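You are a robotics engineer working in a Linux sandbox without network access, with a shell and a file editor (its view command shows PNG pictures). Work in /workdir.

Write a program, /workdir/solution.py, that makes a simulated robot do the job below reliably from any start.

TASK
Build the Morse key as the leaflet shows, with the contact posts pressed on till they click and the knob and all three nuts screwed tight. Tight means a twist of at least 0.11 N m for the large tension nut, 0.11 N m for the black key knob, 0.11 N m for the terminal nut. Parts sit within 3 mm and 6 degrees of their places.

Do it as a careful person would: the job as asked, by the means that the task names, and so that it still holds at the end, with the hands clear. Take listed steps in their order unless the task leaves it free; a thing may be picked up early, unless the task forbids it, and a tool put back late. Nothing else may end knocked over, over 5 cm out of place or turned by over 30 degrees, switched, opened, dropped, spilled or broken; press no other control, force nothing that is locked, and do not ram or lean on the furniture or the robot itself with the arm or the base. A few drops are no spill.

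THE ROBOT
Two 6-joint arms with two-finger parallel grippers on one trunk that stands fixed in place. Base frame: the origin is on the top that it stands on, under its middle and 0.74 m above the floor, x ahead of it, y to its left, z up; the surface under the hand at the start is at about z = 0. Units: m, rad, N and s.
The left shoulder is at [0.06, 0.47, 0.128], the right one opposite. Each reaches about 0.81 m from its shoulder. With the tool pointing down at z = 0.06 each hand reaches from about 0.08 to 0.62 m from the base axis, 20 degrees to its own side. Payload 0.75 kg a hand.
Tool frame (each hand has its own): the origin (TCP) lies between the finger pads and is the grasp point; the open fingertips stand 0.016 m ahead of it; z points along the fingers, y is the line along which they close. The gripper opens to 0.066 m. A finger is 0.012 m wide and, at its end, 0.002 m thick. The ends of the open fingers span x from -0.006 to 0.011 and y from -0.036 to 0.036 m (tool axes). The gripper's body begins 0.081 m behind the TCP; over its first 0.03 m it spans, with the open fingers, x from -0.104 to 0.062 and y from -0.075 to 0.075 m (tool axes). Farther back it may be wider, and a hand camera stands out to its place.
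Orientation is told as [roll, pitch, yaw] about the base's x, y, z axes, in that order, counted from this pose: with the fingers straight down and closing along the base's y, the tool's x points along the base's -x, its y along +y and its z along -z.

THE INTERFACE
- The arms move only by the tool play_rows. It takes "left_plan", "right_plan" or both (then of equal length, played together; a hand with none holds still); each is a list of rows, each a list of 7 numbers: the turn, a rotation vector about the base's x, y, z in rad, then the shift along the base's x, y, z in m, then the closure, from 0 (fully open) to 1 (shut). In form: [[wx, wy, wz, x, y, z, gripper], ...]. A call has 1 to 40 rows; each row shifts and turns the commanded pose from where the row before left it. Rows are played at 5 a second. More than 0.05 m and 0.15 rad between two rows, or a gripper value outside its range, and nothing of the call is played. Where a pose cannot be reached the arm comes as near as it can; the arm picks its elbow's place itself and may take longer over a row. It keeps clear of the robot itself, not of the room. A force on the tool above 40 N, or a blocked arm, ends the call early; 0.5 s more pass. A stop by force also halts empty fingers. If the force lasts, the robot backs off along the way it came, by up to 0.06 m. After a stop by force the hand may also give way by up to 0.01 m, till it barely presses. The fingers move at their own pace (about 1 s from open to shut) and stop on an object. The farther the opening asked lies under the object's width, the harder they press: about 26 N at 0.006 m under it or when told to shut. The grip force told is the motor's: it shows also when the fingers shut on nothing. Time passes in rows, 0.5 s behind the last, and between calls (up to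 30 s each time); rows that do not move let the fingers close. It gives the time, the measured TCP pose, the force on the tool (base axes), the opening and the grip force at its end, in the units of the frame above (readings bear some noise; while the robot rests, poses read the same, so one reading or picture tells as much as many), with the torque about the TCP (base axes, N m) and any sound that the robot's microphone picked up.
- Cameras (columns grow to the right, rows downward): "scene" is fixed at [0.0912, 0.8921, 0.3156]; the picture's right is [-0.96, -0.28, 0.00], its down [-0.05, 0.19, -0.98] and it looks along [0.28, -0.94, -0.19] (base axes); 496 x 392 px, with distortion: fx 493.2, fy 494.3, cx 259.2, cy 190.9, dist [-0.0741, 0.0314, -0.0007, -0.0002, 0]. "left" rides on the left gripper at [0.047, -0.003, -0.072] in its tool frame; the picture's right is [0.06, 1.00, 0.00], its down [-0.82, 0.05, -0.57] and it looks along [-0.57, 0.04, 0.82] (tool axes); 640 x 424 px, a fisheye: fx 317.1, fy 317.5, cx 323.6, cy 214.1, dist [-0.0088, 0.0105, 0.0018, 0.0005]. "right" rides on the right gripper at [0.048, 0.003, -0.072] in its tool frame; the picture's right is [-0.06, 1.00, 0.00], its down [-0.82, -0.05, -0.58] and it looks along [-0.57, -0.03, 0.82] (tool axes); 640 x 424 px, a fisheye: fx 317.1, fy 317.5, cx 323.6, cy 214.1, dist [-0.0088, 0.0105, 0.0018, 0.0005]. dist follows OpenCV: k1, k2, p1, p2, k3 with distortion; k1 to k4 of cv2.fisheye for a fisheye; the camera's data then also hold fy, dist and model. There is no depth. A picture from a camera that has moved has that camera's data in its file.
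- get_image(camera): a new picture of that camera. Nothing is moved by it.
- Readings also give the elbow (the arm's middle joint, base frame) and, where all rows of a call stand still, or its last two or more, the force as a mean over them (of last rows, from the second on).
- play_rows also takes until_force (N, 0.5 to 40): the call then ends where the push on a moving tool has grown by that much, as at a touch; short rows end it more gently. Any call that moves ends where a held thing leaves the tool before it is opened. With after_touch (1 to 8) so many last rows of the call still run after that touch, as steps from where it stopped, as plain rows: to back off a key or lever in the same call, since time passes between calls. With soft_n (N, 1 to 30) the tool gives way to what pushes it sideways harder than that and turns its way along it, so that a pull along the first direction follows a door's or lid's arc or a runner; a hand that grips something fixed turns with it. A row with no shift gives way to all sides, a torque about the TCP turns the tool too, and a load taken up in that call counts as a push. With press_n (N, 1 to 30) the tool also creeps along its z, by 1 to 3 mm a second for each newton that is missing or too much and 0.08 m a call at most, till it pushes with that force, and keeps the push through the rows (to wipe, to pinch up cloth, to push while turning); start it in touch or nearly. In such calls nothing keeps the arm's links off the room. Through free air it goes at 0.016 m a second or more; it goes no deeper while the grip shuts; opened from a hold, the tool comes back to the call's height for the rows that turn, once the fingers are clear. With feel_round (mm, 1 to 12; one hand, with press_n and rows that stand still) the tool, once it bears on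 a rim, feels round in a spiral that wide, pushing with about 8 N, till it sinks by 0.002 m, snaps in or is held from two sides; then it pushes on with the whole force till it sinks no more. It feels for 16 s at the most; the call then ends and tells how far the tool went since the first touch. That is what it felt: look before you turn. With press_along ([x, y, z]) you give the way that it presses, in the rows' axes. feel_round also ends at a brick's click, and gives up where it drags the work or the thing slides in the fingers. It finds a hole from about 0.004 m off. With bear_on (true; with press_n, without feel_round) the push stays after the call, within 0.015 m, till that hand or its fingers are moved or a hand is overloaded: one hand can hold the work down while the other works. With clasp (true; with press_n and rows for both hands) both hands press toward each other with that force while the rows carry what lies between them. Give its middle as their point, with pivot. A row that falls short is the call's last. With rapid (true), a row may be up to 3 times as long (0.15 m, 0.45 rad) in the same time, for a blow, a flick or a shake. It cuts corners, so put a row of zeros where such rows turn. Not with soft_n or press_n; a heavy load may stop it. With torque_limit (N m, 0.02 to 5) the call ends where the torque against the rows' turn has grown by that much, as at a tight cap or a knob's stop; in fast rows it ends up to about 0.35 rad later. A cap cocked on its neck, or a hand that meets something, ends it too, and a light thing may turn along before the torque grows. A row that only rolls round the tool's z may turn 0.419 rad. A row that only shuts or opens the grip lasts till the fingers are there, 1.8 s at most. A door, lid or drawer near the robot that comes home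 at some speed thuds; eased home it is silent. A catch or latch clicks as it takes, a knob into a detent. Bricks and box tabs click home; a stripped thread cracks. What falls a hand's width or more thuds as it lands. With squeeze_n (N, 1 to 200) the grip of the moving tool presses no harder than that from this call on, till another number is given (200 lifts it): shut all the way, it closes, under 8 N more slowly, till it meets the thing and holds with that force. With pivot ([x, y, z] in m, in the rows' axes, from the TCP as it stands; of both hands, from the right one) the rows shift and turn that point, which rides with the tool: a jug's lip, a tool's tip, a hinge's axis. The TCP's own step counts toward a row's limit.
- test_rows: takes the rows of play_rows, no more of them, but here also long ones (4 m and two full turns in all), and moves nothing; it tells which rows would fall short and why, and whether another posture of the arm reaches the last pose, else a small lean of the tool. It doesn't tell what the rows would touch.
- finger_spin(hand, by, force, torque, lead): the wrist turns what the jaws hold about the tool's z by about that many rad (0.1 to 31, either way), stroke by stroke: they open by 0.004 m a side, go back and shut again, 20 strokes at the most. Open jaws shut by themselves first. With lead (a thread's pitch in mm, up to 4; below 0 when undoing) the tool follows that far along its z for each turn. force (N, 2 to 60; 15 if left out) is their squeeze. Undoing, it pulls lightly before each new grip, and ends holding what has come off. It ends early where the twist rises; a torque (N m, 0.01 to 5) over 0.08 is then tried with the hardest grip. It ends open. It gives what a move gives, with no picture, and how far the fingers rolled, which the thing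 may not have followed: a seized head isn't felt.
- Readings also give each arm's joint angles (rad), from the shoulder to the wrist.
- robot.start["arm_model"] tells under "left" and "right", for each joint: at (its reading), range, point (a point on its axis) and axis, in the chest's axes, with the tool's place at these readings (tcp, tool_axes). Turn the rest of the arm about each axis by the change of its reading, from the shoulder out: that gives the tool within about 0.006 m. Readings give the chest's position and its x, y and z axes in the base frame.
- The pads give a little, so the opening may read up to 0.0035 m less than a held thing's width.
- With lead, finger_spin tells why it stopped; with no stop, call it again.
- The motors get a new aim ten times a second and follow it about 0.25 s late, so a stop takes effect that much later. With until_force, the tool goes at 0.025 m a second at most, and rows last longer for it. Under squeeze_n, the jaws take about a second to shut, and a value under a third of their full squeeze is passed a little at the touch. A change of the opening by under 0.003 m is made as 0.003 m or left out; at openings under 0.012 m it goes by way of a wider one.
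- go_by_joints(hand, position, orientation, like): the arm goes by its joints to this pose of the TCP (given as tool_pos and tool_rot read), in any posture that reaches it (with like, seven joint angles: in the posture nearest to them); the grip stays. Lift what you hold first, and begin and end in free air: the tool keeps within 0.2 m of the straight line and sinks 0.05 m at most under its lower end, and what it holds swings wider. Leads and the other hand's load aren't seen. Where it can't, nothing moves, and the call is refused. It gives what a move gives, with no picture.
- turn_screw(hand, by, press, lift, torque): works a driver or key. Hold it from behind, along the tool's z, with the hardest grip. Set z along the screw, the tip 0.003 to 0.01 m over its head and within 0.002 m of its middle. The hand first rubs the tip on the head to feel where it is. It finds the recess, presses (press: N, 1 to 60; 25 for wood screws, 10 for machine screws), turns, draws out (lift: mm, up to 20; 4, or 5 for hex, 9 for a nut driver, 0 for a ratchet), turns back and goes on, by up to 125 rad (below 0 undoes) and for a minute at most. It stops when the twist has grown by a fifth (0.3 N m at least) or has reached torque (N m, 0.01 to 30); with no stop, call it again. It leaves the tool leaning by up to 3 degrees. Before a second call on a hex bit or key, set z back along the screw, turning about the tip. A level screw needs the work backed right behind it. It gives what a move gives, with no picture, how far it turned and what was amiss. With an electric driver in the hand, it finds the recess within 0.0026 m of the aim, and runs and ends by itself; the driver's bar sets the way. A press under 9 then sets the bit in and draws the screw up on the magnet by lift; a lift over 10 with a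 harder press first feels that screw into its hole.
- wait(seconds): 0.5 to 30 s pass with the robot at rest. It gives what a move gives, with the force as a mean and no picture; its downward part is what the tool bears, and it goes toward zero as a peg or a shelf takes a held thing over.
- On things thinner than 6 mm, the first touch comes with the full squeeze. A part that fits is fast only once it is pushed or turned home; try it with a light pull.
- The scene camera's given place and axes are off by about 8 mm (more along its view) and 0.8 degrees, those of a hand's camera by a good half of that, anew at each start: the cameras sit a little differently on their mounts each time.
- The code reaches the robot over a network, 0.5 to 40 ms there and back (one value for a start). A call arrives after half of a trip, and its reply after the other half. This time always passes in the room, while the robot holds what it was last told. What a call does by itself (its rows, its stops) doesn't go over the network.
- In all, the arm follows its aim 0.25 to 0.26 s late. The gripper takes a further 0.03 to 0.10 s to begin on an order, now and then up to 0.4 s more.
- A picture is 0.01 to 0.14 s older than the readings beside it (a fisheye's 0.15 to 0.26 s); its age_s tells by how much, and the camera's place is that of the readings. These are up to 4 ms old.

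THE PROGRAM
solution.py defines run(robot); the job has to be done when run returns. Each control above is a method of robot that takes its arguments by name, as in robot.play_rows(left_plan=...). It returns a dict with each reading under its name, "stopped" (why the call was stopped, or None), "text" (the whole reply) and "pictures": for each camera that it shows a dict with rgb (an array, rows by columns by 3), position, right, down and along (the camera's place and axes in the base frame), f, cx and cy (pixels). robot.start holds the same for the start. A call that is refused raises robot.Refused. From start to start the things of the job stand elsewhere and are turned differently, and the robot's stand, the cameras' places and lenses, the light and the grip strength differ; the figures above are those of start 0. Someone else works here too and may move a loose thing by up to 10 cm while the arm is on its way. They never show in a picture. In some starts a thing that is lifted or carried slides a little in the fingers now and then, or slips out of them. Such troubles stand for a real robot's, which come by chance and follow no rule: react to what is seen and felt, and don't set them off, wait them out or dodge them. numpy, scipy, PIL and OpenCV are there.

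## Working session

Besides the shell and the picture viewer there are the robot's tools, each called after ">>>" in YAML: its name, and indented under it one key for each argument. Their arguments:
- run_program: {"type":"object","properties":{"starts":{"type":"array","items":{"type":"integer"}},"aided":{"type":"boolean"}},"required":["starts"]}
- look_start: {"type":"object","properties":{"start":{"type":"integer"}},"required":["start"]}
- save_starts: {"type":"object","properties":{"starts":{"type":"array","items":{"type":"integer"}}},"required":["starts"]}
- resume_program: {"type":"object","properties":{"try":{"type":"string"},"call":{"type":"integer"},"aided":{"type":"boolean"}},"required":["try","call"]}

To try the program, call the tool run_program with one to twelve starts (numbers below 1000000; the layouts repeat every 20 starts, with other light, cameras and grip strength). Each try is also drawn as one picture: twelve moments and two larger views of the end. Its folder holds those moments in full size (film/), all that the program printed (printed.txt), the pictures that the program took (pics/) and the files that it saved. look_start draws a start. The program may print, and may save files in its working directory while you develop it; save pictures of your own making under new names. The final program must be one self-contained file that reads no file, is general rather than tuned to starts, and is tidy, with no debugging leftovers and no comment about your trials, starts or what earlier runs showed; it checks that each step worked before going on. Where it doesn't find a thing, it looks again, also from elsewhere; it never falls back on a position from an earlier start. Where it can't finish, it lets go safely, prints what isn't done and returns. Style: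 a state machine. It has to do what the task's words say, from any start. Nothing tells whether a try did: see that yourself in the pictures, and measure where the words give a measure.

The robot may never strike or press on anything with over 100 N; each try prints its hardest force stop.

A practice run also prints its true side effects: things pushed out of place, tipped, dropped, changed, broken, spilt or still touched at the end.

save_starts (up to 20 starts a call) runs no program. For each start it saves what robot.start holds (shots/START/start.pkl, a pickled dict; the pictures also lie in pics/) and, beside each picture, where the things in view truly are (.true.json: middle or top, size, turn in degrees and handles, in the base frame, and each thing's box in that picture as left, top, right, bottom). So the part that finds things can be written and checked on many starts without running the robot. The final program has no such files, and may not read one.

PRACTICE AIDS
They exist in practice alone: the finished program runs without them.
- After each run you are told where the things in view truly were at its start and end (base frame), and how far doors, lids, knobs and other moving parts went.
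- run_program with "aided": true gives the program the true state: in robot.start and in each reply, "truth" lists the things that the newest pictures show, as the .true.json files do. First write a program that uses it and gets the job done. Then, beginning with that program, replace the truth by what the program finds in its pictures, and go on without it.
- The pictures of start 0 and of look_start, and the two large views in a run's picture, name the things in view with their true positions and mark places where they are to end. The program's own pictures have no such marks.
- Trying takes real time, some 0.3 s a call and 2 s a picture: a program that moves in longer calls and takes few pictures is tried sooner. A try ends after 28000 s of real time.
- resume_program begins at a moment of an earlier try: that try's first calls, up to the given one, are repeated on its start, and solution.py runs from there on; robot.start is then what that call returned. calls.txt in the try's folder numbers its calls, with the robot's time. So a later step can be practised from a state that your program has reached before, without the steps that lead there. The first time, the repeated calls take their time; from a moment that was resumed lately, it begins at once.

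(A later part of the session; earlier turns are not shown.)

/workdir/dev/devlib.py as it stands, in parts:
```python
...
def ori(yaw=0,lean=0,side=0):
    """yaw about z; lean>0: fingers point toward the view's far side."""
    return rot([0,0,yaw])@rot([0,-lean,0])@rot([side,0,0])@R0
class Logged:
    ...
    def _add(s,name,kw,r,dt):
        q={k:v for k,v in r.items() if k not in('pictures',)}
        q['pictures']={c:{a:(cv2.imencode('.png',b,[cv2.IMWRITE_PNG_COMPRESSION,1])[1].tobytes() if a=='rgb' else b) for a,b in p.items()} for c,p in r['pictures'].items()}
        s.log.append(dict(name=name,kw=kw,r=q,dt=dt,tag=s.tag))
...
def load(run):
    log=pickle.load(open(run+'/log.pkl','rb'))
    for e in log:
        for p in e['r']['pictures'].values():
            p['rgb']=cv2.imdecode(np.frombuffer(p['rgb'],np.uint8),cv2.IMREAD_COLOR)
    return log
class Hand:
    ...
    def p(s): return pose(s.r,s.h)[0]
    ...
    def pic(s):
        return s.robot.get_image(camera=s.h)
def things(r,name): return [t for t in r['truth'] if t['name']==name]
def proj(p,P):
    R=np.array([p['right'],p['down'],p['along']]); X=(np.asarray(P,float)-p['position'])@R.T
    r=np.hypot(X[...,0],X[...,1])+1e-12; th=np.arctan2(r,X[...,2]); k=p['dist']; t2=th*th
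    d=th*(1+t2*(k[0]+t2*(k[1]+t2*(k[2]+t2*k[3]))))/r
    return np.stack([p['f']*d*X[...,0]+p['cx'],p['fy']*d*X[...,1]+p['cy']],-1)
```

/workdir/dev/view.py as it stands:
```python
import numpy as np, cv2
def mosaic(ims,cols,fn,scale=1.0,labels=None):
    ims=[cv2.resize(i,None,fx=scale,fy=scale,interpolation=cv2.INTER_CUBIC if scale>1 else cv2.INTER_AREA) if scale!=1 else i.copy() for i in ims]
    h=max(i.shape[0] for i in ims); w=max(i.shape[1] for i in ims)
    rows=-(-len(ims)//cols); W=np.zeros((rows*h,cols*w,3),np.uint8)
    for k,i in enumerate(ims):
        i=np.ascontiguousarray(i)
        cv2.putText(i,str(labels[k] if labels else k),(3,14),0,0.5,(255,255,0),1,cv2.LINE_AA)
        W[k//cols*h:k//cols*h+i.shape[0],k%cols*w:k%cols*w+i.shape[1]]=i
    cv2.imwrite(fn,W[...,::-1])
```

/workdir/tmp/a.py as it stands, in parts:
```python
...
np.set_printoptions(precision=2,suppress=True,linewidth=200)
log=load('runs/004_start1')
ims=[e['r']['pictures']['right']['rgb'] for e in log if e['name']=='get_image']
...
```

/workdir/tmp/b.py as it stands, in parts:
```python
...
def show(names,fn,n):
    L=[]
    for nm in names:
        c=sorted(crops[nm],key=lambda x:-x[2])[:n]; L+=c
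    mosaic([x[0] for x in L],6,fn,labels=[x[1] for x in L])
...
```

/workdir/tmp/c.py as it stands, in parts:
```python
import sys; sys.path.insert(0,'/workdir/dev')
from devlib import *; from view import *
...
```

View /workdir/tmp/m0.png

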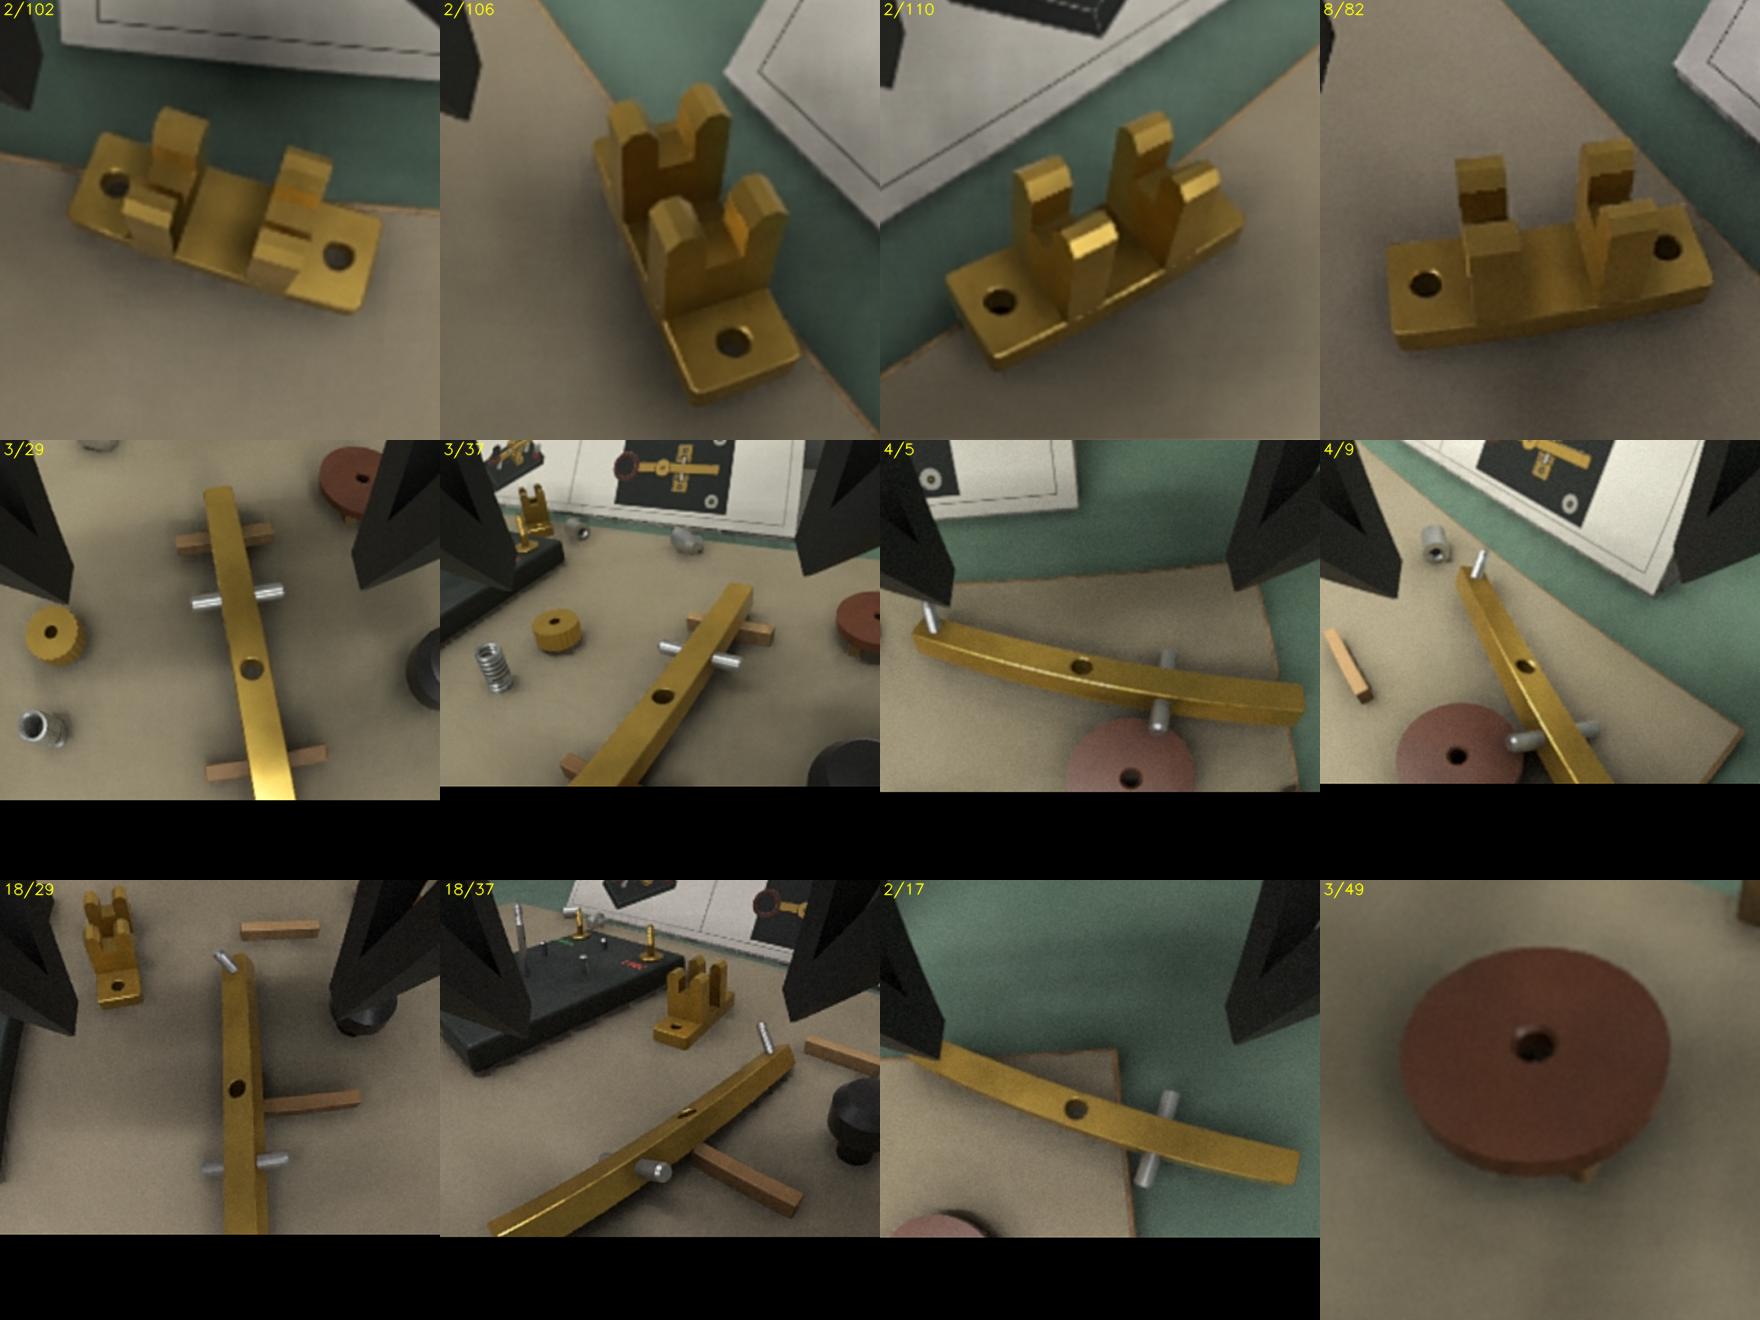

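```bash
cd /workdir
cat > src/a_basics.py <<'EOF'
import math

import cv2
import numpy as np
from scipy import ndimage
from scipy.optimize import linear_sum_assignment
from scipy.spatial.transform import Rotation

# --------------------------------------------------------------------------
# Poses (4 x 4 matrices, metres and radians)
# --------------------------------------------------------------------------

MM = 0.001
DEG = math.pi / 180
X, Y, Z = np.eye(3)
TOOL_DOWN = np.diag([-1.0, 1.0, -1.0])


def norm(v):
    return float(np.linalg.norm(v))


def unit(v):
    v = np.asarray(v, float)
    return v / (np.linalg.norm(v, axis=-1, keepdims=True) + 1e-12)


def skew(v):
    return np.array([[0, -v[2], v[1]], [v[2], 0, -v[0]], [-v[1], v[0], 0]])


def turn(w):
    """Rotation matrix of a rotation vector."""
    return cv2.Rodrigues(np.asarray(w, float))[0]


def turn_vector(R):
    return Rotation.from_matrix(R).as_rotvec()


def angle_between(a, b):
    return math.acos(max(-1.0, min(1.0, float(unit(a) @ unit(b)))))


def turn_onto(a, b):
    """The least rotation that takes direction a onto direction b."""
    axis = np.cross(a, b)
    if norm(axis) < 1e-9:
        axis = np.cross(a, X if abs(a[0]) < 0.9 else Y)
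    return turn(unit(axis) * angle_between(a, b))


def pose(p=(0, 0, 0), R=None):
    T = np.eye(4)
    T[:3, 3] = p
    if R is not None:
        T[:3, :3] = R
    return T


def inverse(T):
    return pose(-T[:3, :3].T @ T[:3, 3], T[:3, :3].T)


def apply(T, points):
    return np.asarray(points, float) @ T[:3, :3].T + T[:3, 3]


def moved(T, step):
    """T turned about its own origin by step[:3] and shifted by step[3:]."""
    return pose(T[:3, 3] + step[3:], turn(step[:3]) @ T[:3, :3])


def shifted(T, shift):
    return pose(T[:3, 3] + shift, T[:3, :3])


def step_between(A, B):
    """The step for which moved(A, step) is B."""
    return np.r_[turn_vector(B[:3, :3] @ A[:3, :3].T), B[:3, 3] - A[:3, 3]]


def heading(angle):
    return np.array([math.cos(angle), math.sin(angle), 0.0])


def tool_axes(yaw=0.0, lean=0.0):
    """Fingers down, closing line level; a lean above 0 lowers the camera's side."""
    return turn(Z * yaw) @ turn(-Y * lean) @ TOOL_DOWN


EOF
cat > src/b_shapes.py <<'EOF'
# --------------------------------------------------------------------------
# Shapes: unions of convex solids, with points along their edges
# --------------------------------------------------------------------------

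HULL_PLANES = 14


class Solid:
    """The convex body between two polygons (given in mm) with equally many corners."""

    def __init__(self, low, high, spacing=2.5):
        low, high = np.array(low, float) * MM, np.array(high, float) * MM
        self.corners = np.vstack([low, high])
        middle = self.corners.mean(0)
        low_next, high_next = np.roll(low, -1, 0), np.roll(high, -1, 0)
        spots = np.vstack([(low + high + low_next + high_next) / 4, low.mean(0), high.mean(0)])
        normals = unit(np.vstack([np.cross(high_next - low, high - low_next),
                                  np.cross(low - spots[-2], low_next - spots[-2]).sum(0),
                                  np.cross(high - spots[-1], high_next - spots[-1]).sum(0)]))
        normals *= np.sign(((spots - middle) * normals).sum(1))[:, None]
        n = len(low)
        sides = np.arange(n)
        start, end = np.vstack([low, high, low]), np.vstack([low_next, high_next, high])
        counts = np.maximum(1, np.round(np.linalg.norm(end - start, axis=1) / MM / spacing + 0.013)).astype(int)
        edge = np.repeat(np.arange(3 * n), counts)
        share = np.concatenate([(np.arange(c) + 0.5) / c for c in counts])
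        first = np.r_[sides, sides, sides]
        second = np.r_[np.full(n, n), np.full(n, n + 1), np.roll(sides, 1)]
        self.edges = np.stack([start[edge] + share[:, None] * (end - start)[edge], unit(end - start)[edge],
                               normals[first[edge]], normals[second[edge]]], 1)
        self.crease = (self.edges[:, 2] * self.edges[:, 3]).sum(1) < 0.9
        faces = np.r_[np.linspace(0, n, HULL_PLANES - 2, endpoint=False).astype(int), n, n + 1]
        inset = (0.35 * MM + 0.036 * norm(low[0] - spots[-2]) * (faces < n) * (n > 12))
        self.planes = np.c_[normals[faces], (normals * spots).sum(1)[faces] - inset]


def circle(radius, centre, axis=Z, count=36):
    across = turn_onto(Z, axis)
    angles = np.arange(count) * 2 * math.pi / count
    return centre + 1.002 * radius * (np.outer(np.cos(angles), across[:, 0]) + np.outer(np.sin(angles), across[:, 1]))


def lathe(profile, at=(0, 0, 0), axis=Z, count=36):
    """Solids of revolution from (radius, height) points in mm."""
    at = np.array(at, float)
    return [Solid(circle(r0, at + axis * z0, axis, count), circle(r1, at + axis * z1, axis, count), 1.5)
            for (r0, z0), (r1, z1) in zip(profile, profile[1:]) if z1 > z0]


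def block(x0, x1, y0, y1, z0, z1, spacing=2.5):
    outline = [(x0, y0), (x1, y0), (x1, y1), (x0, y1)]
    return [Solid([c + (z0,) for c in outline], [c + (z1,) for c in outline], spacing)]


def rim(radius, at, normal=Z):
    """The edge points of a hole's mouth in a face."""
    points = circle(radius, np.array(at, float), normal, 14) * MM
    along = unit(np.roll(points, -1, 0) - np.roll(points, 1, 0))
    normals = np.tile(normal, (len(points), 1))
    return np.stack([points, along, normals, normals], 1)


class Shape:
    def __init__(self, solids, rims=()):
        self.solids = solids
        self.edges = np.concatenate([s.edges for s in solids] + list(rims))
        self.crease = np.concatenate([s.crease for s in solids] + [np.ones(len(r), bool) for r in rims])
        self.hole = np.arange(len(self.edges)) >= sum(len(s.edges) for s in solids)
        self.planes = np.array([s.planes for s in solids])
        self.corners = np.vstack([s.corners for s in solids])

    def hides(self, points, eye):
        """Which points the shape hides from the eye (all in the shape's own frame)."""
        normals = self.planes[..., :3]
        room = self.planes[..., 3:] - normals @ points.T
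        rate = normals @ (eye - points).T
        reach = room / np.where(np.abs(rate) < 1e-12, 1e-12, rate)
        enters = np.where(rate < 0, reach, 0.0).max(1).clip(0)
        leaves = np.where(rate >= 0, reach, 1.0).min(1).clip(None, 1)
        return (leaves > enters).any(0)

    def seen_from(self, eye, outline_only=False):
        """Indices of the edge points that show."""
        sight = eye - self.edges[:, 0]
        first = (sight * self.edges[:, 2]).sum(1) > 0
        second = (sight * self.edges[:, 3]).sum(1) > 0
        shown = first != second
        if not outline_only:
            shown |= first & second & self.crease
        index = np.flatnonzero(shown)
        return index[~self.hides(self.edges[index, 0], eye)]


EOF
cat > src/c_vision.py <<'EOF'
# --------------------------------------------------------------------------
# Pictures, and fitting shapes to the edges in them
# --------------------------------------------------------------------------

OPPONENT = np.array([[0.3, 0.5, 0.2], [0.9, -0.9, 0.0], [0.3, 0.3, -0.6]], np.float32)
PEAKS = 4


class View:
    """A fisheye picture with the pose of its camera."""

    def __init__(self, picture):
        self.rgb = picture["rgb"]
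        self.focal = np.array([picture["f"], picture.get("fy", picture["f"])])
        self.centre = np.array([picture["cx"], picture["cy"]])
        self.lens = np.array(picture["dist"][:4])
        axes = np.array([picture["right"], picture["down"], picture["along"]]).T
        self.told = pose(picture["position"], Rotation.from_matrix(axes).as_matrix())
        self.camera = self.told
        rows, columns = np.indices(self.rgb.shape[:2])
        self.free = (np.hypot(columns - self.centre[0], rows - self.centre[1]) < 1.05 * self.focal[0]).astype(np.uint8)

    def pixels(self, local):
        """Where points given in the camera's frame show."""
        off = np.hypot(local[..., 0], local[..., 1]) + 1e-12
        angle = np.arctan2(off, local[..., 2])
        square, k = np.minimum(angle * angle, 1.7), self.lens
        scale = angle * (1 + square * (k[0] + square * (k[1] + square * (k[2] + square * k[3])))) / off
        return local[..., :2] * scale[..., None] * self.focal + self.centre

    def project(self, points):
        return self.pixels((np.asarray(points, float) - self.camera[:3, 3]) @ self.camera[:3, :3])

    def rays(self, pixels):
        flat = (np.asarray(pixels, float) - self.centre) / self.focal
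        radius = np.linalg.norm(flat, axis=-1, keepdims=True) + 1e-12
        angle, k = radius, self.lens
        for _ in range(5):
            square = angle * angle
            angle = radius / (1 + square * (k[0] + square * (k[1] + square * (k[2] + square * k[3]))))
        return np.concatenate([flat / radius * np.sin(angle), np.cos(angle)], -1) @ self.camera[:3, :3].T

    def on_level(self, pixels, height):
        rays = self.rays(pixels)
        return self.camera[:3, 3] + rays * ((height - self.camera[2, 3]) / np.minimum(rays[..., 2:], -1e-3))

    def sample(self, image, pixels):
        grid = np.clip(np.atleast_2d(pixels), -9, 9999).astype(np.float32)
        found = cv2.remap(image, grid.reshape(len(grid), -1, 2), None, cv2.INTER_LINEAR)
        return found.reshape(np.shape(pixels)[:-1] + image.shape[2:])

    def shows(self, pixels):
        return self.sample(self.free, pixels) > 0 if len(pixels) else np.zeros(0, bool)


def any_contrast(slope, level):
    return np.linalg.norm(slope @ OPPONENT.T, axis=-1) / (1.0 + 0.02 * level.mean(-1))


def darker_inside(slope, level):
    return slope.mean(-1) / (2.0 + 0.06 * level.mean(-1))


def greener_outside(slope, level):
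    red, green = level[..., 0] + 4, level[..., 1] + 4
    return (slope[..., 1] / green - slope[..., 0] / red) / 0.02


class Probes:
    """Edge points of a shape in one picture, each with the picture's edges found across it."""

    def __init__(self, view, shape, local, span, contrast=any_contrast, screens=(), chosen=None):
        self.view = view
        eye = inverse(local)[:3, 3]
        index = shape.seen_from(eye, contrast is not any_contrast)
        if chosen is not None:
            index = index[chosen[index]]
        index = index[view.shows(view.pixels(apply(local, shape.edges[index, 0])))]
        for screen, screen_local in screens:
            back = inverse(screen_local)
            index = index[~screen.hides(apply(back @ local, shape.edges[index, 0]), back[:3, 3])]
        edges = shape.edges[index]
        self.index, self.points = index, edges[:, 0]
        self.pixels = view.pixels(apply(local, self.points))
        along = unit(view.pixels(apply(local, self.points + 1e-4 * edges[:, 1])) - self.pixels)
        outward = view.pixels(apply(local, self.points + 1e-4 * (edges[:, 2] + edges[:, 3]))) - self.pixels
        self.across = along[:, ::-1] * (1, -1)
        self.across *= np.where((self.across * outward).sum(1) < 0, -1, 1)[:, None]
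        self.offsets = np.zeros((len(index), PEAKS))
        self.strengths = np.zeros((len(index), PEAKS))
        if len(index):
            self._search(along, span, contrast)

    def _search(self, along, span, contrast):
        stride = max(1.0, span / 14)
        steps = np.arange(-math.ceil(span / stride) - 2, math.ceil(span / stride) + 3) * stride
        line = self.pixels[:, None] + steps[None, :, None] * self.across[:, None]
        image = self.view.rgb.astype(np.float32)
        values = sum(self.view.sample(image, line + side * along[:, None]) for side in (-1.2, 0, 1.2)) / 3
        slope = (values[:, 2:] - values[:, :-2]) / 2
        level = (values[:, 2:] + values[:, 1:-1] + values[:, :-2]) / 3
        free = self.view.shows(line)
        strength = contrast(slope, level)
        before, here, after = strength[:, :-2], strength[:, 1:-1], strength[:, 2:]
        peak = (here > before) & (here >= after) & (here > 0) & free[:, :-4] & free[:, 4:]
        size = np.linalg.norm(slope @ OPPONENT.T, axis=-1) if contrast is not greener_outside else strength
        bend = np.minimum(size[:, :-2] - 2 * size[:, 1:-1] + size[:, 2:], -1e-6)
        places = steps[2:-2] + stride * np.clip((size[:, :-2] - size[:, 2:]) / (2 * bend), -0.9, 0.9)
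        here = np.where(peak, here, 0.0)
        best = np.argsort(-here, axis=1)[:, :PEAKS]
        self.offsets = np.take_along_axis(places, best, 1)
        strongest = np.take_along_axis(here, best, 1)
        self.strengths = strongest ** 2 / (strongest ** 2 + 1.0 + (0.25 * strongest[:, :1]) ** 2)

    def shift(self, local):
        """How far across its edge each point lies from where it was probed."""
        return ((self.view.pixels(apply(local, self.points)) - self.pixels) * self.across).sum(1)

    def match(self, shift, blur):
        """Each point's distance to the picture's edge, and how much it counts."""
        misses = self.offsets - shift[:, None]
        votes = self.strengths * np.exp(-0.5 * (misses / blur) ** 2)
        total = votes.sum(1)
        return (votes * misses).sum(1) / (total + 1e-9), total / (total + 0.15)

    def support(self, shift, blur=0.9):
        return (self.strengths * np.exp(-0.5 * ((self.offsets - shift[:, None]) / blur) ** 2)).max(1)


def adjust(probe, place, start, spread, spans=(10, 4), centre=None):
    """Fit numbers to edges.

    place(numbers) gives shapes' poses in their cameras' frames, probe(poses, span) their Probes;
    spread tells how far each number is expected to lie from centre.
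    Returns the numbers, their covariance and the support of each edge point.
    """
    numbers = np.array(start, float)
    centre = numbers.copy() if centre is None else centre
    prior = np.diag(1 / np.square(spread)) if np.ndim(spread) == 1 else np.linalg.inv(spread)
    for span in spans:
        poses = place(numbers)
        probes = probe(poses, span)
        nudged = [place(numbers + 1e-5 * e) for e in np.eye(len(numbers))]
        slopes = np.vstack([np.stack([p.shift(n[i]) for n in nudged], 1) for i, p in enumerate(probes)]) / 1e-5
        cuts = np.cumsum([len(p.points) for p in probes])[:-1]
        step = np.zeros(len(numbers))
        for blur in np.repeat(np.geomspace(0.45 * span, max(0.7, 0.12 * span), 4), 2):
            found = [p.match(s, blur) for p, s in zip(probes, np.split(slopes @ step, cuts))]
            misses, weights = (np.concatenate(x) for x in zip(*found))
            weighted = slopes.T * (weights / (1.0 + blur * blur))
            information = weighted @ slopes + prior
            step += np.linalg.solve(information, weighted @ misses + prior @ (centre - numbers - step))
        support = [p.support(s) for p, s in zip(probes, np.split(slopes @ step, cuts))]
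        numbers = numbers + step
    return numbers, np.linalg.inv(information), support


EOF
cat > dev/lib.py <<'EOF'
"""Loads all src modules into one namespace (as the built solution has them)."""
import glob,os
os.environ.setdefault('OPENBLAS_NUM_THREADS','1')
for _f in sorted(glob.glob('/workdir/src/*.py')):
    exec(compile(open(_f).read(),_f,'exec'),globals())
np.set_printoptions(precision=2,suppress=True,linewidth=200)
def draw(view,items,scale=2,crop=None,rot=False):
    """items: (shape, pose in camera frame[, colour])"""
    im=cv2.resize(view.rgb,None,fx=scale,fy=scale,interpolation=cv2.INTER_CUBIC)
    for it in items:
        sh,L=it[:2]; col=it[2] if len(it)>2 else (255,0,255)
        idx=sh.seen_from(inverse(L)[:3,3]); uv=view.pixels(apply(L,sh.edges[idx,0]))
        for u in uv[view.shows(uv)]:
            cv2.circle(im,tuple(np.round(((u+0.5)*scale-0.5)*8).astype(int)),7,col,-1,cv2.LINE_AA,3)
    if crop is not None:
        c,w=crop; im=cv2.getRectSubPix(im,(int(2*w*scale),)*2,tuple(float(x) for x in (np.array(c)+0.5)*scale))
    return im[::-1,::-1].copy() if rot else im
EOF
cat > tmp/d.py <<'EOF'
import sys; sys.path.insert(0,'/workdir/dev')
from devlib import load; from view import *; from lib import *
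log=load('runs/004_start1')
ims=[e['r']['pictures']['right']['rgb'] for e in log if e['name']=='get_image']
out=[]
for k in (14,15,16,17):
    im=np.clip((ims[k]/255.)**0.6*300,0,255).astype(np.uint8)[130:424,:]
    im=cv2.resize(im,None,fx=1.5,fy=1.5,interpolation=cv2.INTER_CUBIC)
    for x in range(0,640,50): cv2.line(im,(int(x*1.5),0),(int(x*1.5),441),(0,120,255),1); cv2.putText(im,str(x),(int(x*1.5)+2,25),0,0.4,(255,255,0))
    for y in range(150,424,50): cv2.line(im,(0,int((y-130)*1.5)),(960,int((y-130)*1.5)),(0,120,255),1); cv2.putText(im,str(y),(2,int((y-130)*1.5)+12),0,0.4,(255,255,0))
    out.append(im)
mosaic(out,2,'tmp/m0.png')
EOF
python3 tmp/d.py
```

```text
(no output)
```

View /workdir/tmp/m0.png

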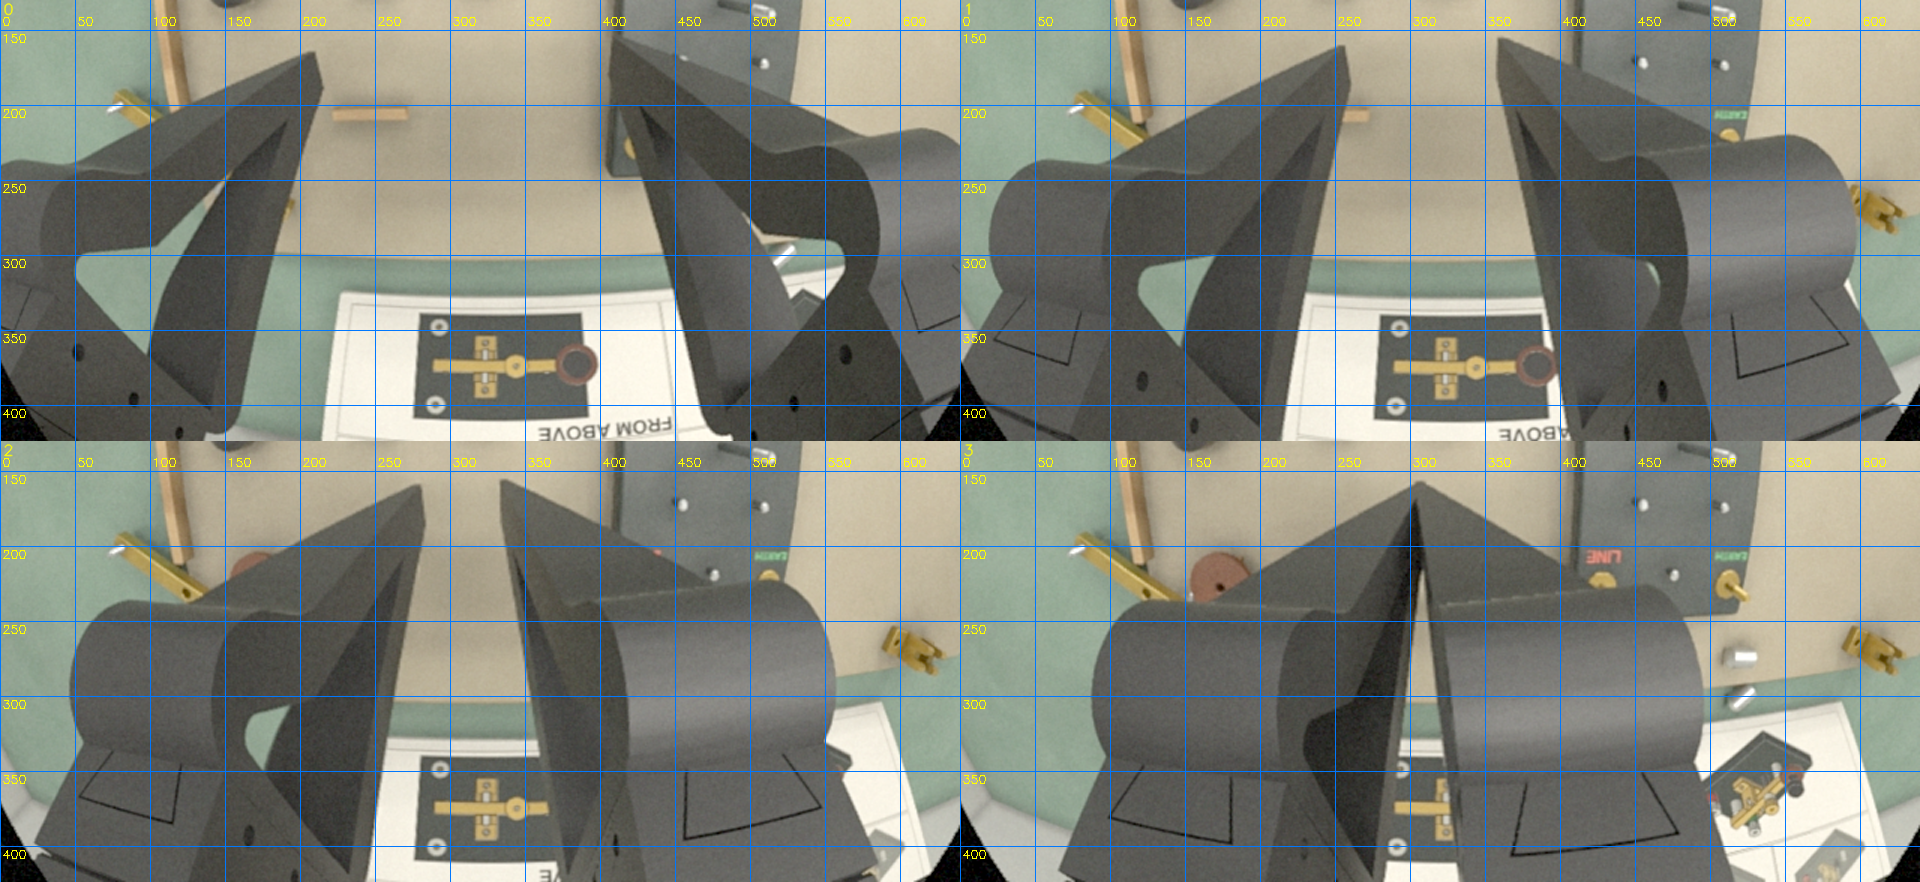

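```bash
cd /workdir; cat > tmp/e.py <<'EOF'
import sys; sys.path.insert(0,'/workdir/dev')
from devlib import load; from view import *; from lib import *
import pickle
from scipy.optimize import least_squares
def toolpose(r,h): return pose(r[h+'_tool_pos'],Rotation.from_euler('xyz',r[h+'_tool_rot']).as_matrix()@TOOL_DOWN)
M={}
for h in('left','right'):
    Ms=[]
    for s in range(20):
        d=pickle.load(open(f'shots/{s}/start.pkl','rb')); Ms.append(inverse(toolpose(d,h))@View(d['pictures'][h]).told)
    M[h]=pose(np.mean([m[:3,3] for m in Ms],0),Rotation.from_matrix([m[:3,:3] for m in Ms]).mean().as_matrix()); print(h,M[h][:3,3]*1000,turn_vector(M[h][:3,:3])*1000)
pickle.dump(M,open('tmp/mount.pkl','wb'))
log=load('runs/004_start1')
v=View([e['r']['pictures']['right'] for e in log if e['name']=='get_image'][14]); v.camera=M['right']
obs={'A':[(66,-1,209,165),(66,1,408,154),(33,-1,255,160),(33,1,359,155),(17,-1,279,159),(17,1,334,156)],
'C':[(66,-1,215,188),(66,1,405,178),(33,-1,260,186),(33,1,358,181),(17,-1,283,185),(17,1,334,182)],
'hole':[(66,-1,52,365),(66,1,563,366),(33,-1,121,383),(33,1,468,390),(17,-1,166,392),(17,1,410,398)],
'knee':[(66,-1,95,246),(66,1,512,232),(33,-1,162,245),(33,1,428,237),(17,-1,202,244),(17,1,385,238)],
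'tri':[(66,-1,191,209),(66,1,427,200),(33,-1,242,207),(33,1,371,204),(17,-1,270,205)],
'root':[(66,-1,139,402),(66,1,482,403),(33,-1,201,413),(17,-1,233,417),(33,1,415,416)],
'waist':[(33,-1,32,325),(33,1,587,316),(17,-1,57,331),(17,1,549,324),(0,-1,98,342),(0,1,487,335)],
'waist_in':[(66,-1,34,328),(66,1,579,322),(33,-1,107,340),(33,1,481,340),(17,-1,152,349),(17,1,416,350)]}
for k,o in obs.items():
    o=np.array(o,float)
    def f(x): return (v.project(np.c_[np.full(len(o),x[0]),o[:,1]*(o[:,0]/2+x[1])+x[3],np.full(len(o),x[2])]*MM)-o[:,2:]).ravel()
    r=least_squares(f,[0,0,0,0]); print(k,r.x,np.abs(r.fun).max())
EOF
python3 tmp/e.py
```

```text
left [ 47.53  -2.94 -71.44] [-490.22 -460.9  1459.55]
right [ 47.55   2.9  -71.06] [-468.96 -497.57 1574.45]
A [ 4.66  0.51 22.51 -5.29] 0.9917268641717101
C [-4.66  0.19 22.09 -5.41] 1.0572878704226127
hole [  8.16   8.05 -56.3   -5.13] 1.5223111240385379
knee [ 14.69   6.94 -31.85  -4.93] 2.6881921250548544
tri [-0.55  1.68  2.61 -5.05] 2.7136457758855386
root [-20.68   7.06 -49.56  -5.59] 1.582367152867846
waist [ 16.95  24.72 -53.84  -4.59] 3.5612756969607062
waist_in [ 15.84   7.59 -53.47  -4.68] 3.391697951118715
```

```bash
cd /workdir; cat > tmp/f.py <<'EOF'
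import sys; sys.path.insert(0,'/workdir/dev')
from devlib import load; from view import *; from lib import *
import pickle
M=pickle.load(open('tmp/mount.pkl','rb'))
def finger(g,side):
    n,f,t,n2,f2,yi,yo,cx,cz,r,y1=g
    S=np.array([1,side,1])
    tip=np.array([(n,0,16),(f,0,16),(f,t,16),(n,t,16)])*S
    root=np.array([(n2,yi,-56),(f2,yi,-56),(f2,yo,-56),(n2,yo,-56)])*S
    return Shape([Solid(tip,root,1.5)]+lathe([(r,8),(r,y1)],(cx,0,cz),Y*side,24)+[Solid(np.array([(16,7,-58),(-22,7,-58),(-22,25,-58),(16,25,-58)])*S,np.array([(22,7,-80),(-22,7,-80),(-22,25,-80),(22,25,-80)])*S,50)])
g=np.array([4.7,-4.7,1.5,18,-20.7,7,24,15,-48,10,25.])
cams=[]
for s,h in((1,'right'),(12,'left'),(16,'right'),(8,'left')):
    log=load(f'runs/004_start{s}'); V=[]
    for i,e in enumerate(log):
        if e['name']=='get_image' and (e['tag']=='fingers' or i<8): V.append((View(e['r']['pictures'][h]),log[i-1]['r'][h+'_finger_gap']))
    cams.append([h,V,np.zeros(6)])
for s in range(20):
    d=pickle.load(open(f'shots/{s}/start.pkl','rb'))
    for h in('left','right'): cams.append([h,[(View(d['pictures'][h]),d[h+'_finger_gap'])],np.zeros(6)])
spread=np.array([.5*DEG]*3+[3*MM]*3)
def placer(h,V):
    return lambda x:[inverse(moved(M[h],x))@pose(Y*side*gap/2) for v,gap in V for side in(-1,1)]
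def chosen(sh):
    n0=len(sh.solids[0].edges); i=np.arange(len(sh.edges)); e=sh.edges
    return ((i<n0)&(e[:,0,2]>-0.05)&((e[:,0,0]<0)|(e[:,0,2]>-0.03)))|((i>=n0)&(i<n0+len(sh.solids[1].edges))&(np.abs(e[:,0,1])>0.009)&(e[:,0,0]>0.018))
for it in range(6):
    F={s:finger(g,s) for s in(-1,1)}; dF=[{s:finger(g+1e-3*e,s) for s in(-1,1)} for e in np.eye(len(g))]
    def prober(V): return lambda poses,span:[Probes(v,F[side],poses[2*k+j],span,darker_inside,chosen=chosen(F[side])) for k,(v,gap) in enumerate(V) for j,side in enumerate((-1,1))]
    H=np.eye(len(g))*0.05; b=np.zeros(len(g)); sup=[]
    for c in cams:
        h,V,x=c; place=placer(h,V)
        x,cov,s=adjust(prober(V),place,x,spread,(30,12,4) if it<2 else (6,3),np.zeros(6)); c[2]=x; sup.append(np.concatenate(s).mean())
        poses=place(x); P=prober(V)(poses,8 if it<2 else 3); J=[];m=[];w=[]
        for i,p in enumerate(P):
            side=(-1,1)[i%2]
            Jx=np.stack([p.shift(place(x+1e-5*e)[i])/1e-5 for e in np.eye(6)],1)
            Jg=np.stack([((p.view.pixels(apply(poses[i],d[side].edges[p.index,0]))-p.pixels)*p.across).sum(1)/1e-3 for d in dF],1)
            a,bb=p.match(np.zeros(len(p.points)),3 if it<2 else 1); J.append(np.c_[Jx,Jg]); m.append(a); w.append(bb)
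        J=np.vstack(J); m=np.concatenate(m); w=np.concatenate(w)/2
        A=(J.T*w)@J; r=(J.T*w)@m; A[:6,:6]+=np.diag(1/spread**2); r[:6]-=x/spread**2
        K=A[6:,:6]@np.linalg.inv(A[:6,:6]); H+=A[6:,6:]-K@A[:6,6:]; b+=r[6:]-K@r[:6]
    g=g+np.linalg.solve(H,b); print(g,np.mean(sup),np.min(sup))
xs=np.array([c[2] for c in cams]); sc=np.array([1/DEG]*3+[1000]*3)
print(xs[:4]*sc); print(xs[4::2].mean(0)*sc,xs[5::2].mean(0)*sc,xs[4:].std(0)*sc); print(np.sqrt(np.diag(cov))*sc)
for k,(s,h) in enumerate(((1,1),(12,0),(16,1),(8,0))): print((xs[k]-xs[4+2*s+h])*sc)
h,V,x=cams[0]; poses=placer(h,V)(x)
mosaic([draw(V[k][0],[(F[-1],poses[2*k]),(F[1],poses[2*k+1])],1.5)[200:] for k in(2,4)],2,'tmp/m0.png')
EOF
python3 tmp/f.py
```

```text
[  6.82  -2.12   2.36  16.52 -22.68   6.71  23.38  14.57 -47.86   9.87  24.26] 0.2897795038854345 0.1173693444792375
[  7.44  -1.52   2.61  14.2  -25.62   6.63  23.68  12.85 -46.3    9.82  24.47] 0.3973912326458461 0.20011802809417506
[  7.37  -1.56   2.42  14.48 -26.88   6.98  22.91  12.53 -45.73   9.79  24.77] 0.5101091174780209 0.23749034385240098
[  7.34  -1.56   2.21  14.93 -27.28   7.11  22.06  12.84 -45.52   9.52  24.81] 0.5397390229399037 0.26161729665513467
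[  7.23  -1.56   2.22  15.49 -27.5    7.21  20.96  13.37 -45.59   9.2   24.55] 0.5521094725020675 0.2785784924832245
[  7.2   -1.57   2.18  16.   -27.65   7.28  19.89  13.83 -45.59   8.91  24.36] 0.5572846989243128 0.28577459218141593
[[-0.18 -0.04 -0.91  3.63  4.25 -5.61]
 [-0.06  0.17 -0.13  2.26 -0.56  3.67]
 [ 0.1   0.01 -0.14 -3.46  1.36 -5.26]
 [-1.42  0.2  -4.43 -2.5  -4.61  3.06]]
[-0.13  0.06 -0.05  1.15 -1.06 -2.39] [ 0.04  0.03 -0.03 -1.27  0.22 -0.16] [0.32 0.26 0.6  3.84 2.45 4.89]
[0.15 0.12 0.16 0.15 0.39 0.16]
[-0.06  0.01 -0.03 -0.   -0.09 -0.12]
[-0.11  0.06 -0.14 -0.07 -0.31 -0.07]
[-0.02 -0.07  0.21  0.07  0.34  0.05]
[-1.61  0.19 -4.01 -4.83 -4.31  6.08]
```

View /workdir/tmp/m0.png

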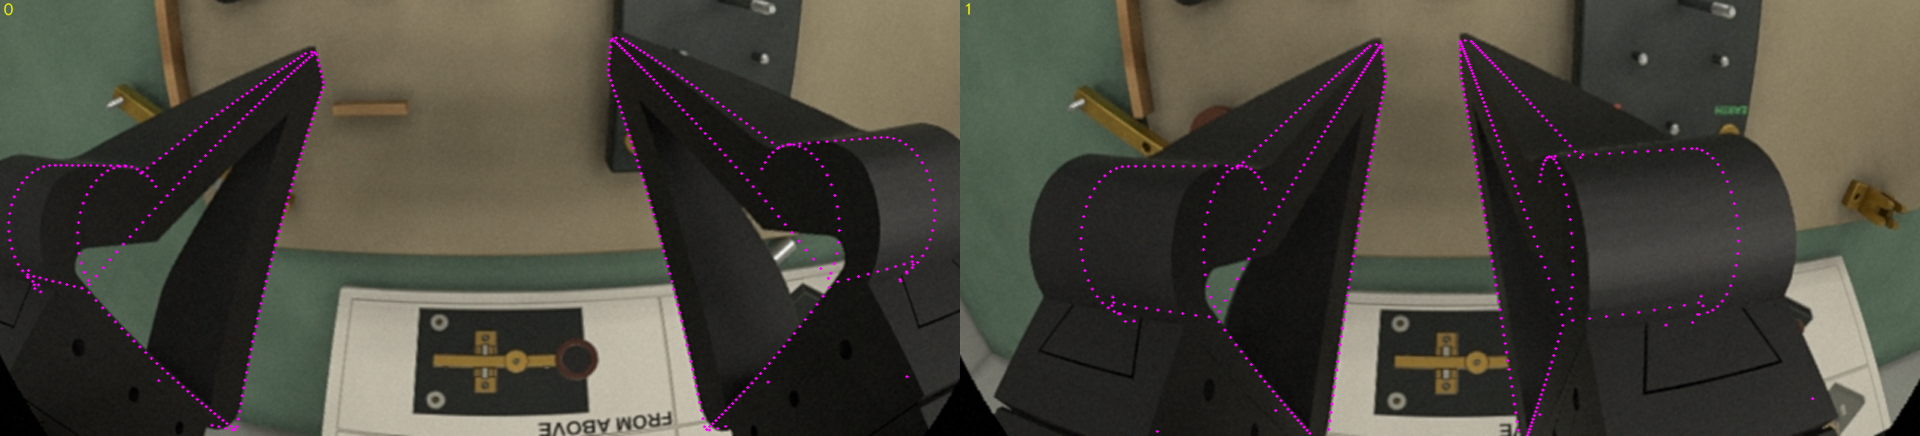

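```bash
cd /workdir; cat > tmp/f0.py <<'EOF'
exec(open('tmp/f.py').read().split('g=np.array([4.7')[0])
from scipy.optimize import least_squares
log=load('runs/004_start1')
v=View([e['r']['pictures']['right'] for e in log if e['name']=='get_image'][14]); v.camera=moved(M['right'],np.array([0,0,0,2.7,5.3,-6.3])*MM)
# outer edge points, bulge outline points: (gap, side, u, v)
outer=np.array([(66,-1,55,237),(66,1,580,220),(33,-1,100,238),(33,1,500,221),(17,-1,127,237),(17,1,472,222),(0,-1,152,235),(0,1,440,226)],float)
bulge=np.array([(66,-1,15,236),(66,1,615,214),(33,-1,60,236),(33,-1,19,290),(33,-1,32,254),(33,1,548,220),(33,1,597,278),(33,1,582,238),(17,-1,46,295),(17,-1,88,236),(17,1,557,285),(17,1,510,222),(0,-1,88,295),(0,1,495,295),(0,1,455,226),(0,-1,120,235)],float)
def f(x):
    r=[]
    for gap,s,a,b in outer:
        P=np.linspace([7.3,2,16],[x[0],x[1],-56],400)*(1,s,1)+(0,s*gap/2,0); r.append(np.linalg.norm(v.project(P*MM)-(a,b),axis=1).min())
    for gap,s,a,b in bulge:
        P=circle(x[4],np.array([x[2],x[5],x[3]]),Y,900)*(1,s,1)+(0,s*gap/2,0); r.append(np.linalg.norm(v.project(P*MM)-(a,b),axis=1).min())
    return r
r=least_squares(f,[20,38,15,-52,11,30],diff_step=1e-3); print(r.x,r.fun)
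EOF
python3 tmp/f0.py
```

```text
[ 20.11  37.16  15.28 -50.13  10.83  26.2 ] [1.91 0.54 0.09 6.25 0.48 2.16 5.16 1.27 3.36 2.2  2.68 0.67 0.44 3.29 2.03 0.28 0.21 2.16 4.06 2.66 5.99 1.79 1.16 2.45]
```

```bash
cd /workdir; sed -i 's/^g=np.array(\[4.7.*/g=np.array([7.3,-1.6,2.0,20.1,-21,7,37.2,15.3,-50,11.5,27.5])/' tmp/f.py
python3 - <<'EOF'
s=open('/workdir/tmp/f.py').read()
s=s.replace("|((i>=n0)&(i<n0+len(sh.solids[1].edges))&(np.abs(e[:,0,1])>0.009)&(e[:,0,0]>0.018))","")
s=s.replace("H=np.eye(len(g))*0.05","H=np.eye(len(g))*0.5").replace("range(6):\n    F=","range(8):\n    F=").replace("if it<2 else (6,3)","if it in(0,1,4) else (6,3)")
s=s.replace("x,cov,s=adjust(","x=x*(it not in(1,4)); x,cov,s=adjust(")
open('/workdir/tmp/f.py','w').write(s)
EOF
python3 tmp/f.py
```

```text
[  7.67  -1.28  -0.18  21.5  -24.84   6.47  31.73  15.3  -50.    11.5   27.5 ] 0.4550397421162005 0.2914565134543771
[  8.43  -1.54  -0.3   22.35 -26.13   6.39  32.53  15.3  -50.    11.5   27.5 ] 0.6905362924002107 0.5520362338461522
[  8.45  -1.77   0.63  23.11 -26.73   6.68  31.47  15.3  -50.    11.5   27.5 ] 0.8025367079675019 0.661562640870271
[  8.34  -1.79   1.08  23.34 -27.     6.82  30.78  15.3  -50.    11.5   27.5 ] 0.8448108931931188 0.6900413912317511
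[  8.34  -1.8    1.13  23.36 -27.18   6.91  30.64  15.3  -50.    11.5   27.5 ] 0.8487255256825565 0.6989222664706523
[  8.33  -1.8    1.15  23.36 -27.26   6.95  30.63  15.3  -50.    11.5   27.5 ] 0.8493679055066639 0.7031081193402533
[  8.33  -1.81   1.15  23.35 -27.3    6.96  30.63  15.3  -50.    11.5   27.5 ] 0.8495228297351294 0.7042098165020134
[  8.32  -1.81   1.15  23.35 -27.31   6.97  30.63  15.3  -50.    11.5   27.5 ] 0.849475846306213 0.7045723451332089
[[-0.04 -0.2  -0.63  3.35  4.73 -5.5 ]
 [-0.17  0.46 -0.3   1.48 -0.86  2.72]
 [ 0.21 -0.19  0.1  -3.34  1.7  -3.61]
 [ 0.02  0.11 -0.65  1.75 -0.77 -3.2 ]]
[-0.23 -0.02 -0.2   0.79 -1.1  -0.8 ] [ 0.09 -0.04  0.03 -0.93  0.1  -0.13] [0.32 0.22 0.29 4.   2.74 5.12]
[0.15 0.15 0.12 0.17 0.33 0.25]
[-0.06  0.1  -0.03 -0.1  -0.13 -0.16]
[-0.05  0.14 -0.02 -0.13 -0.05 -0.14]
[-0.02  0.07 -0.   -0.09 -0.03 -0.01]
[-0.03  0.13 -0.03 -0.16 -0.06 -0.12]
```

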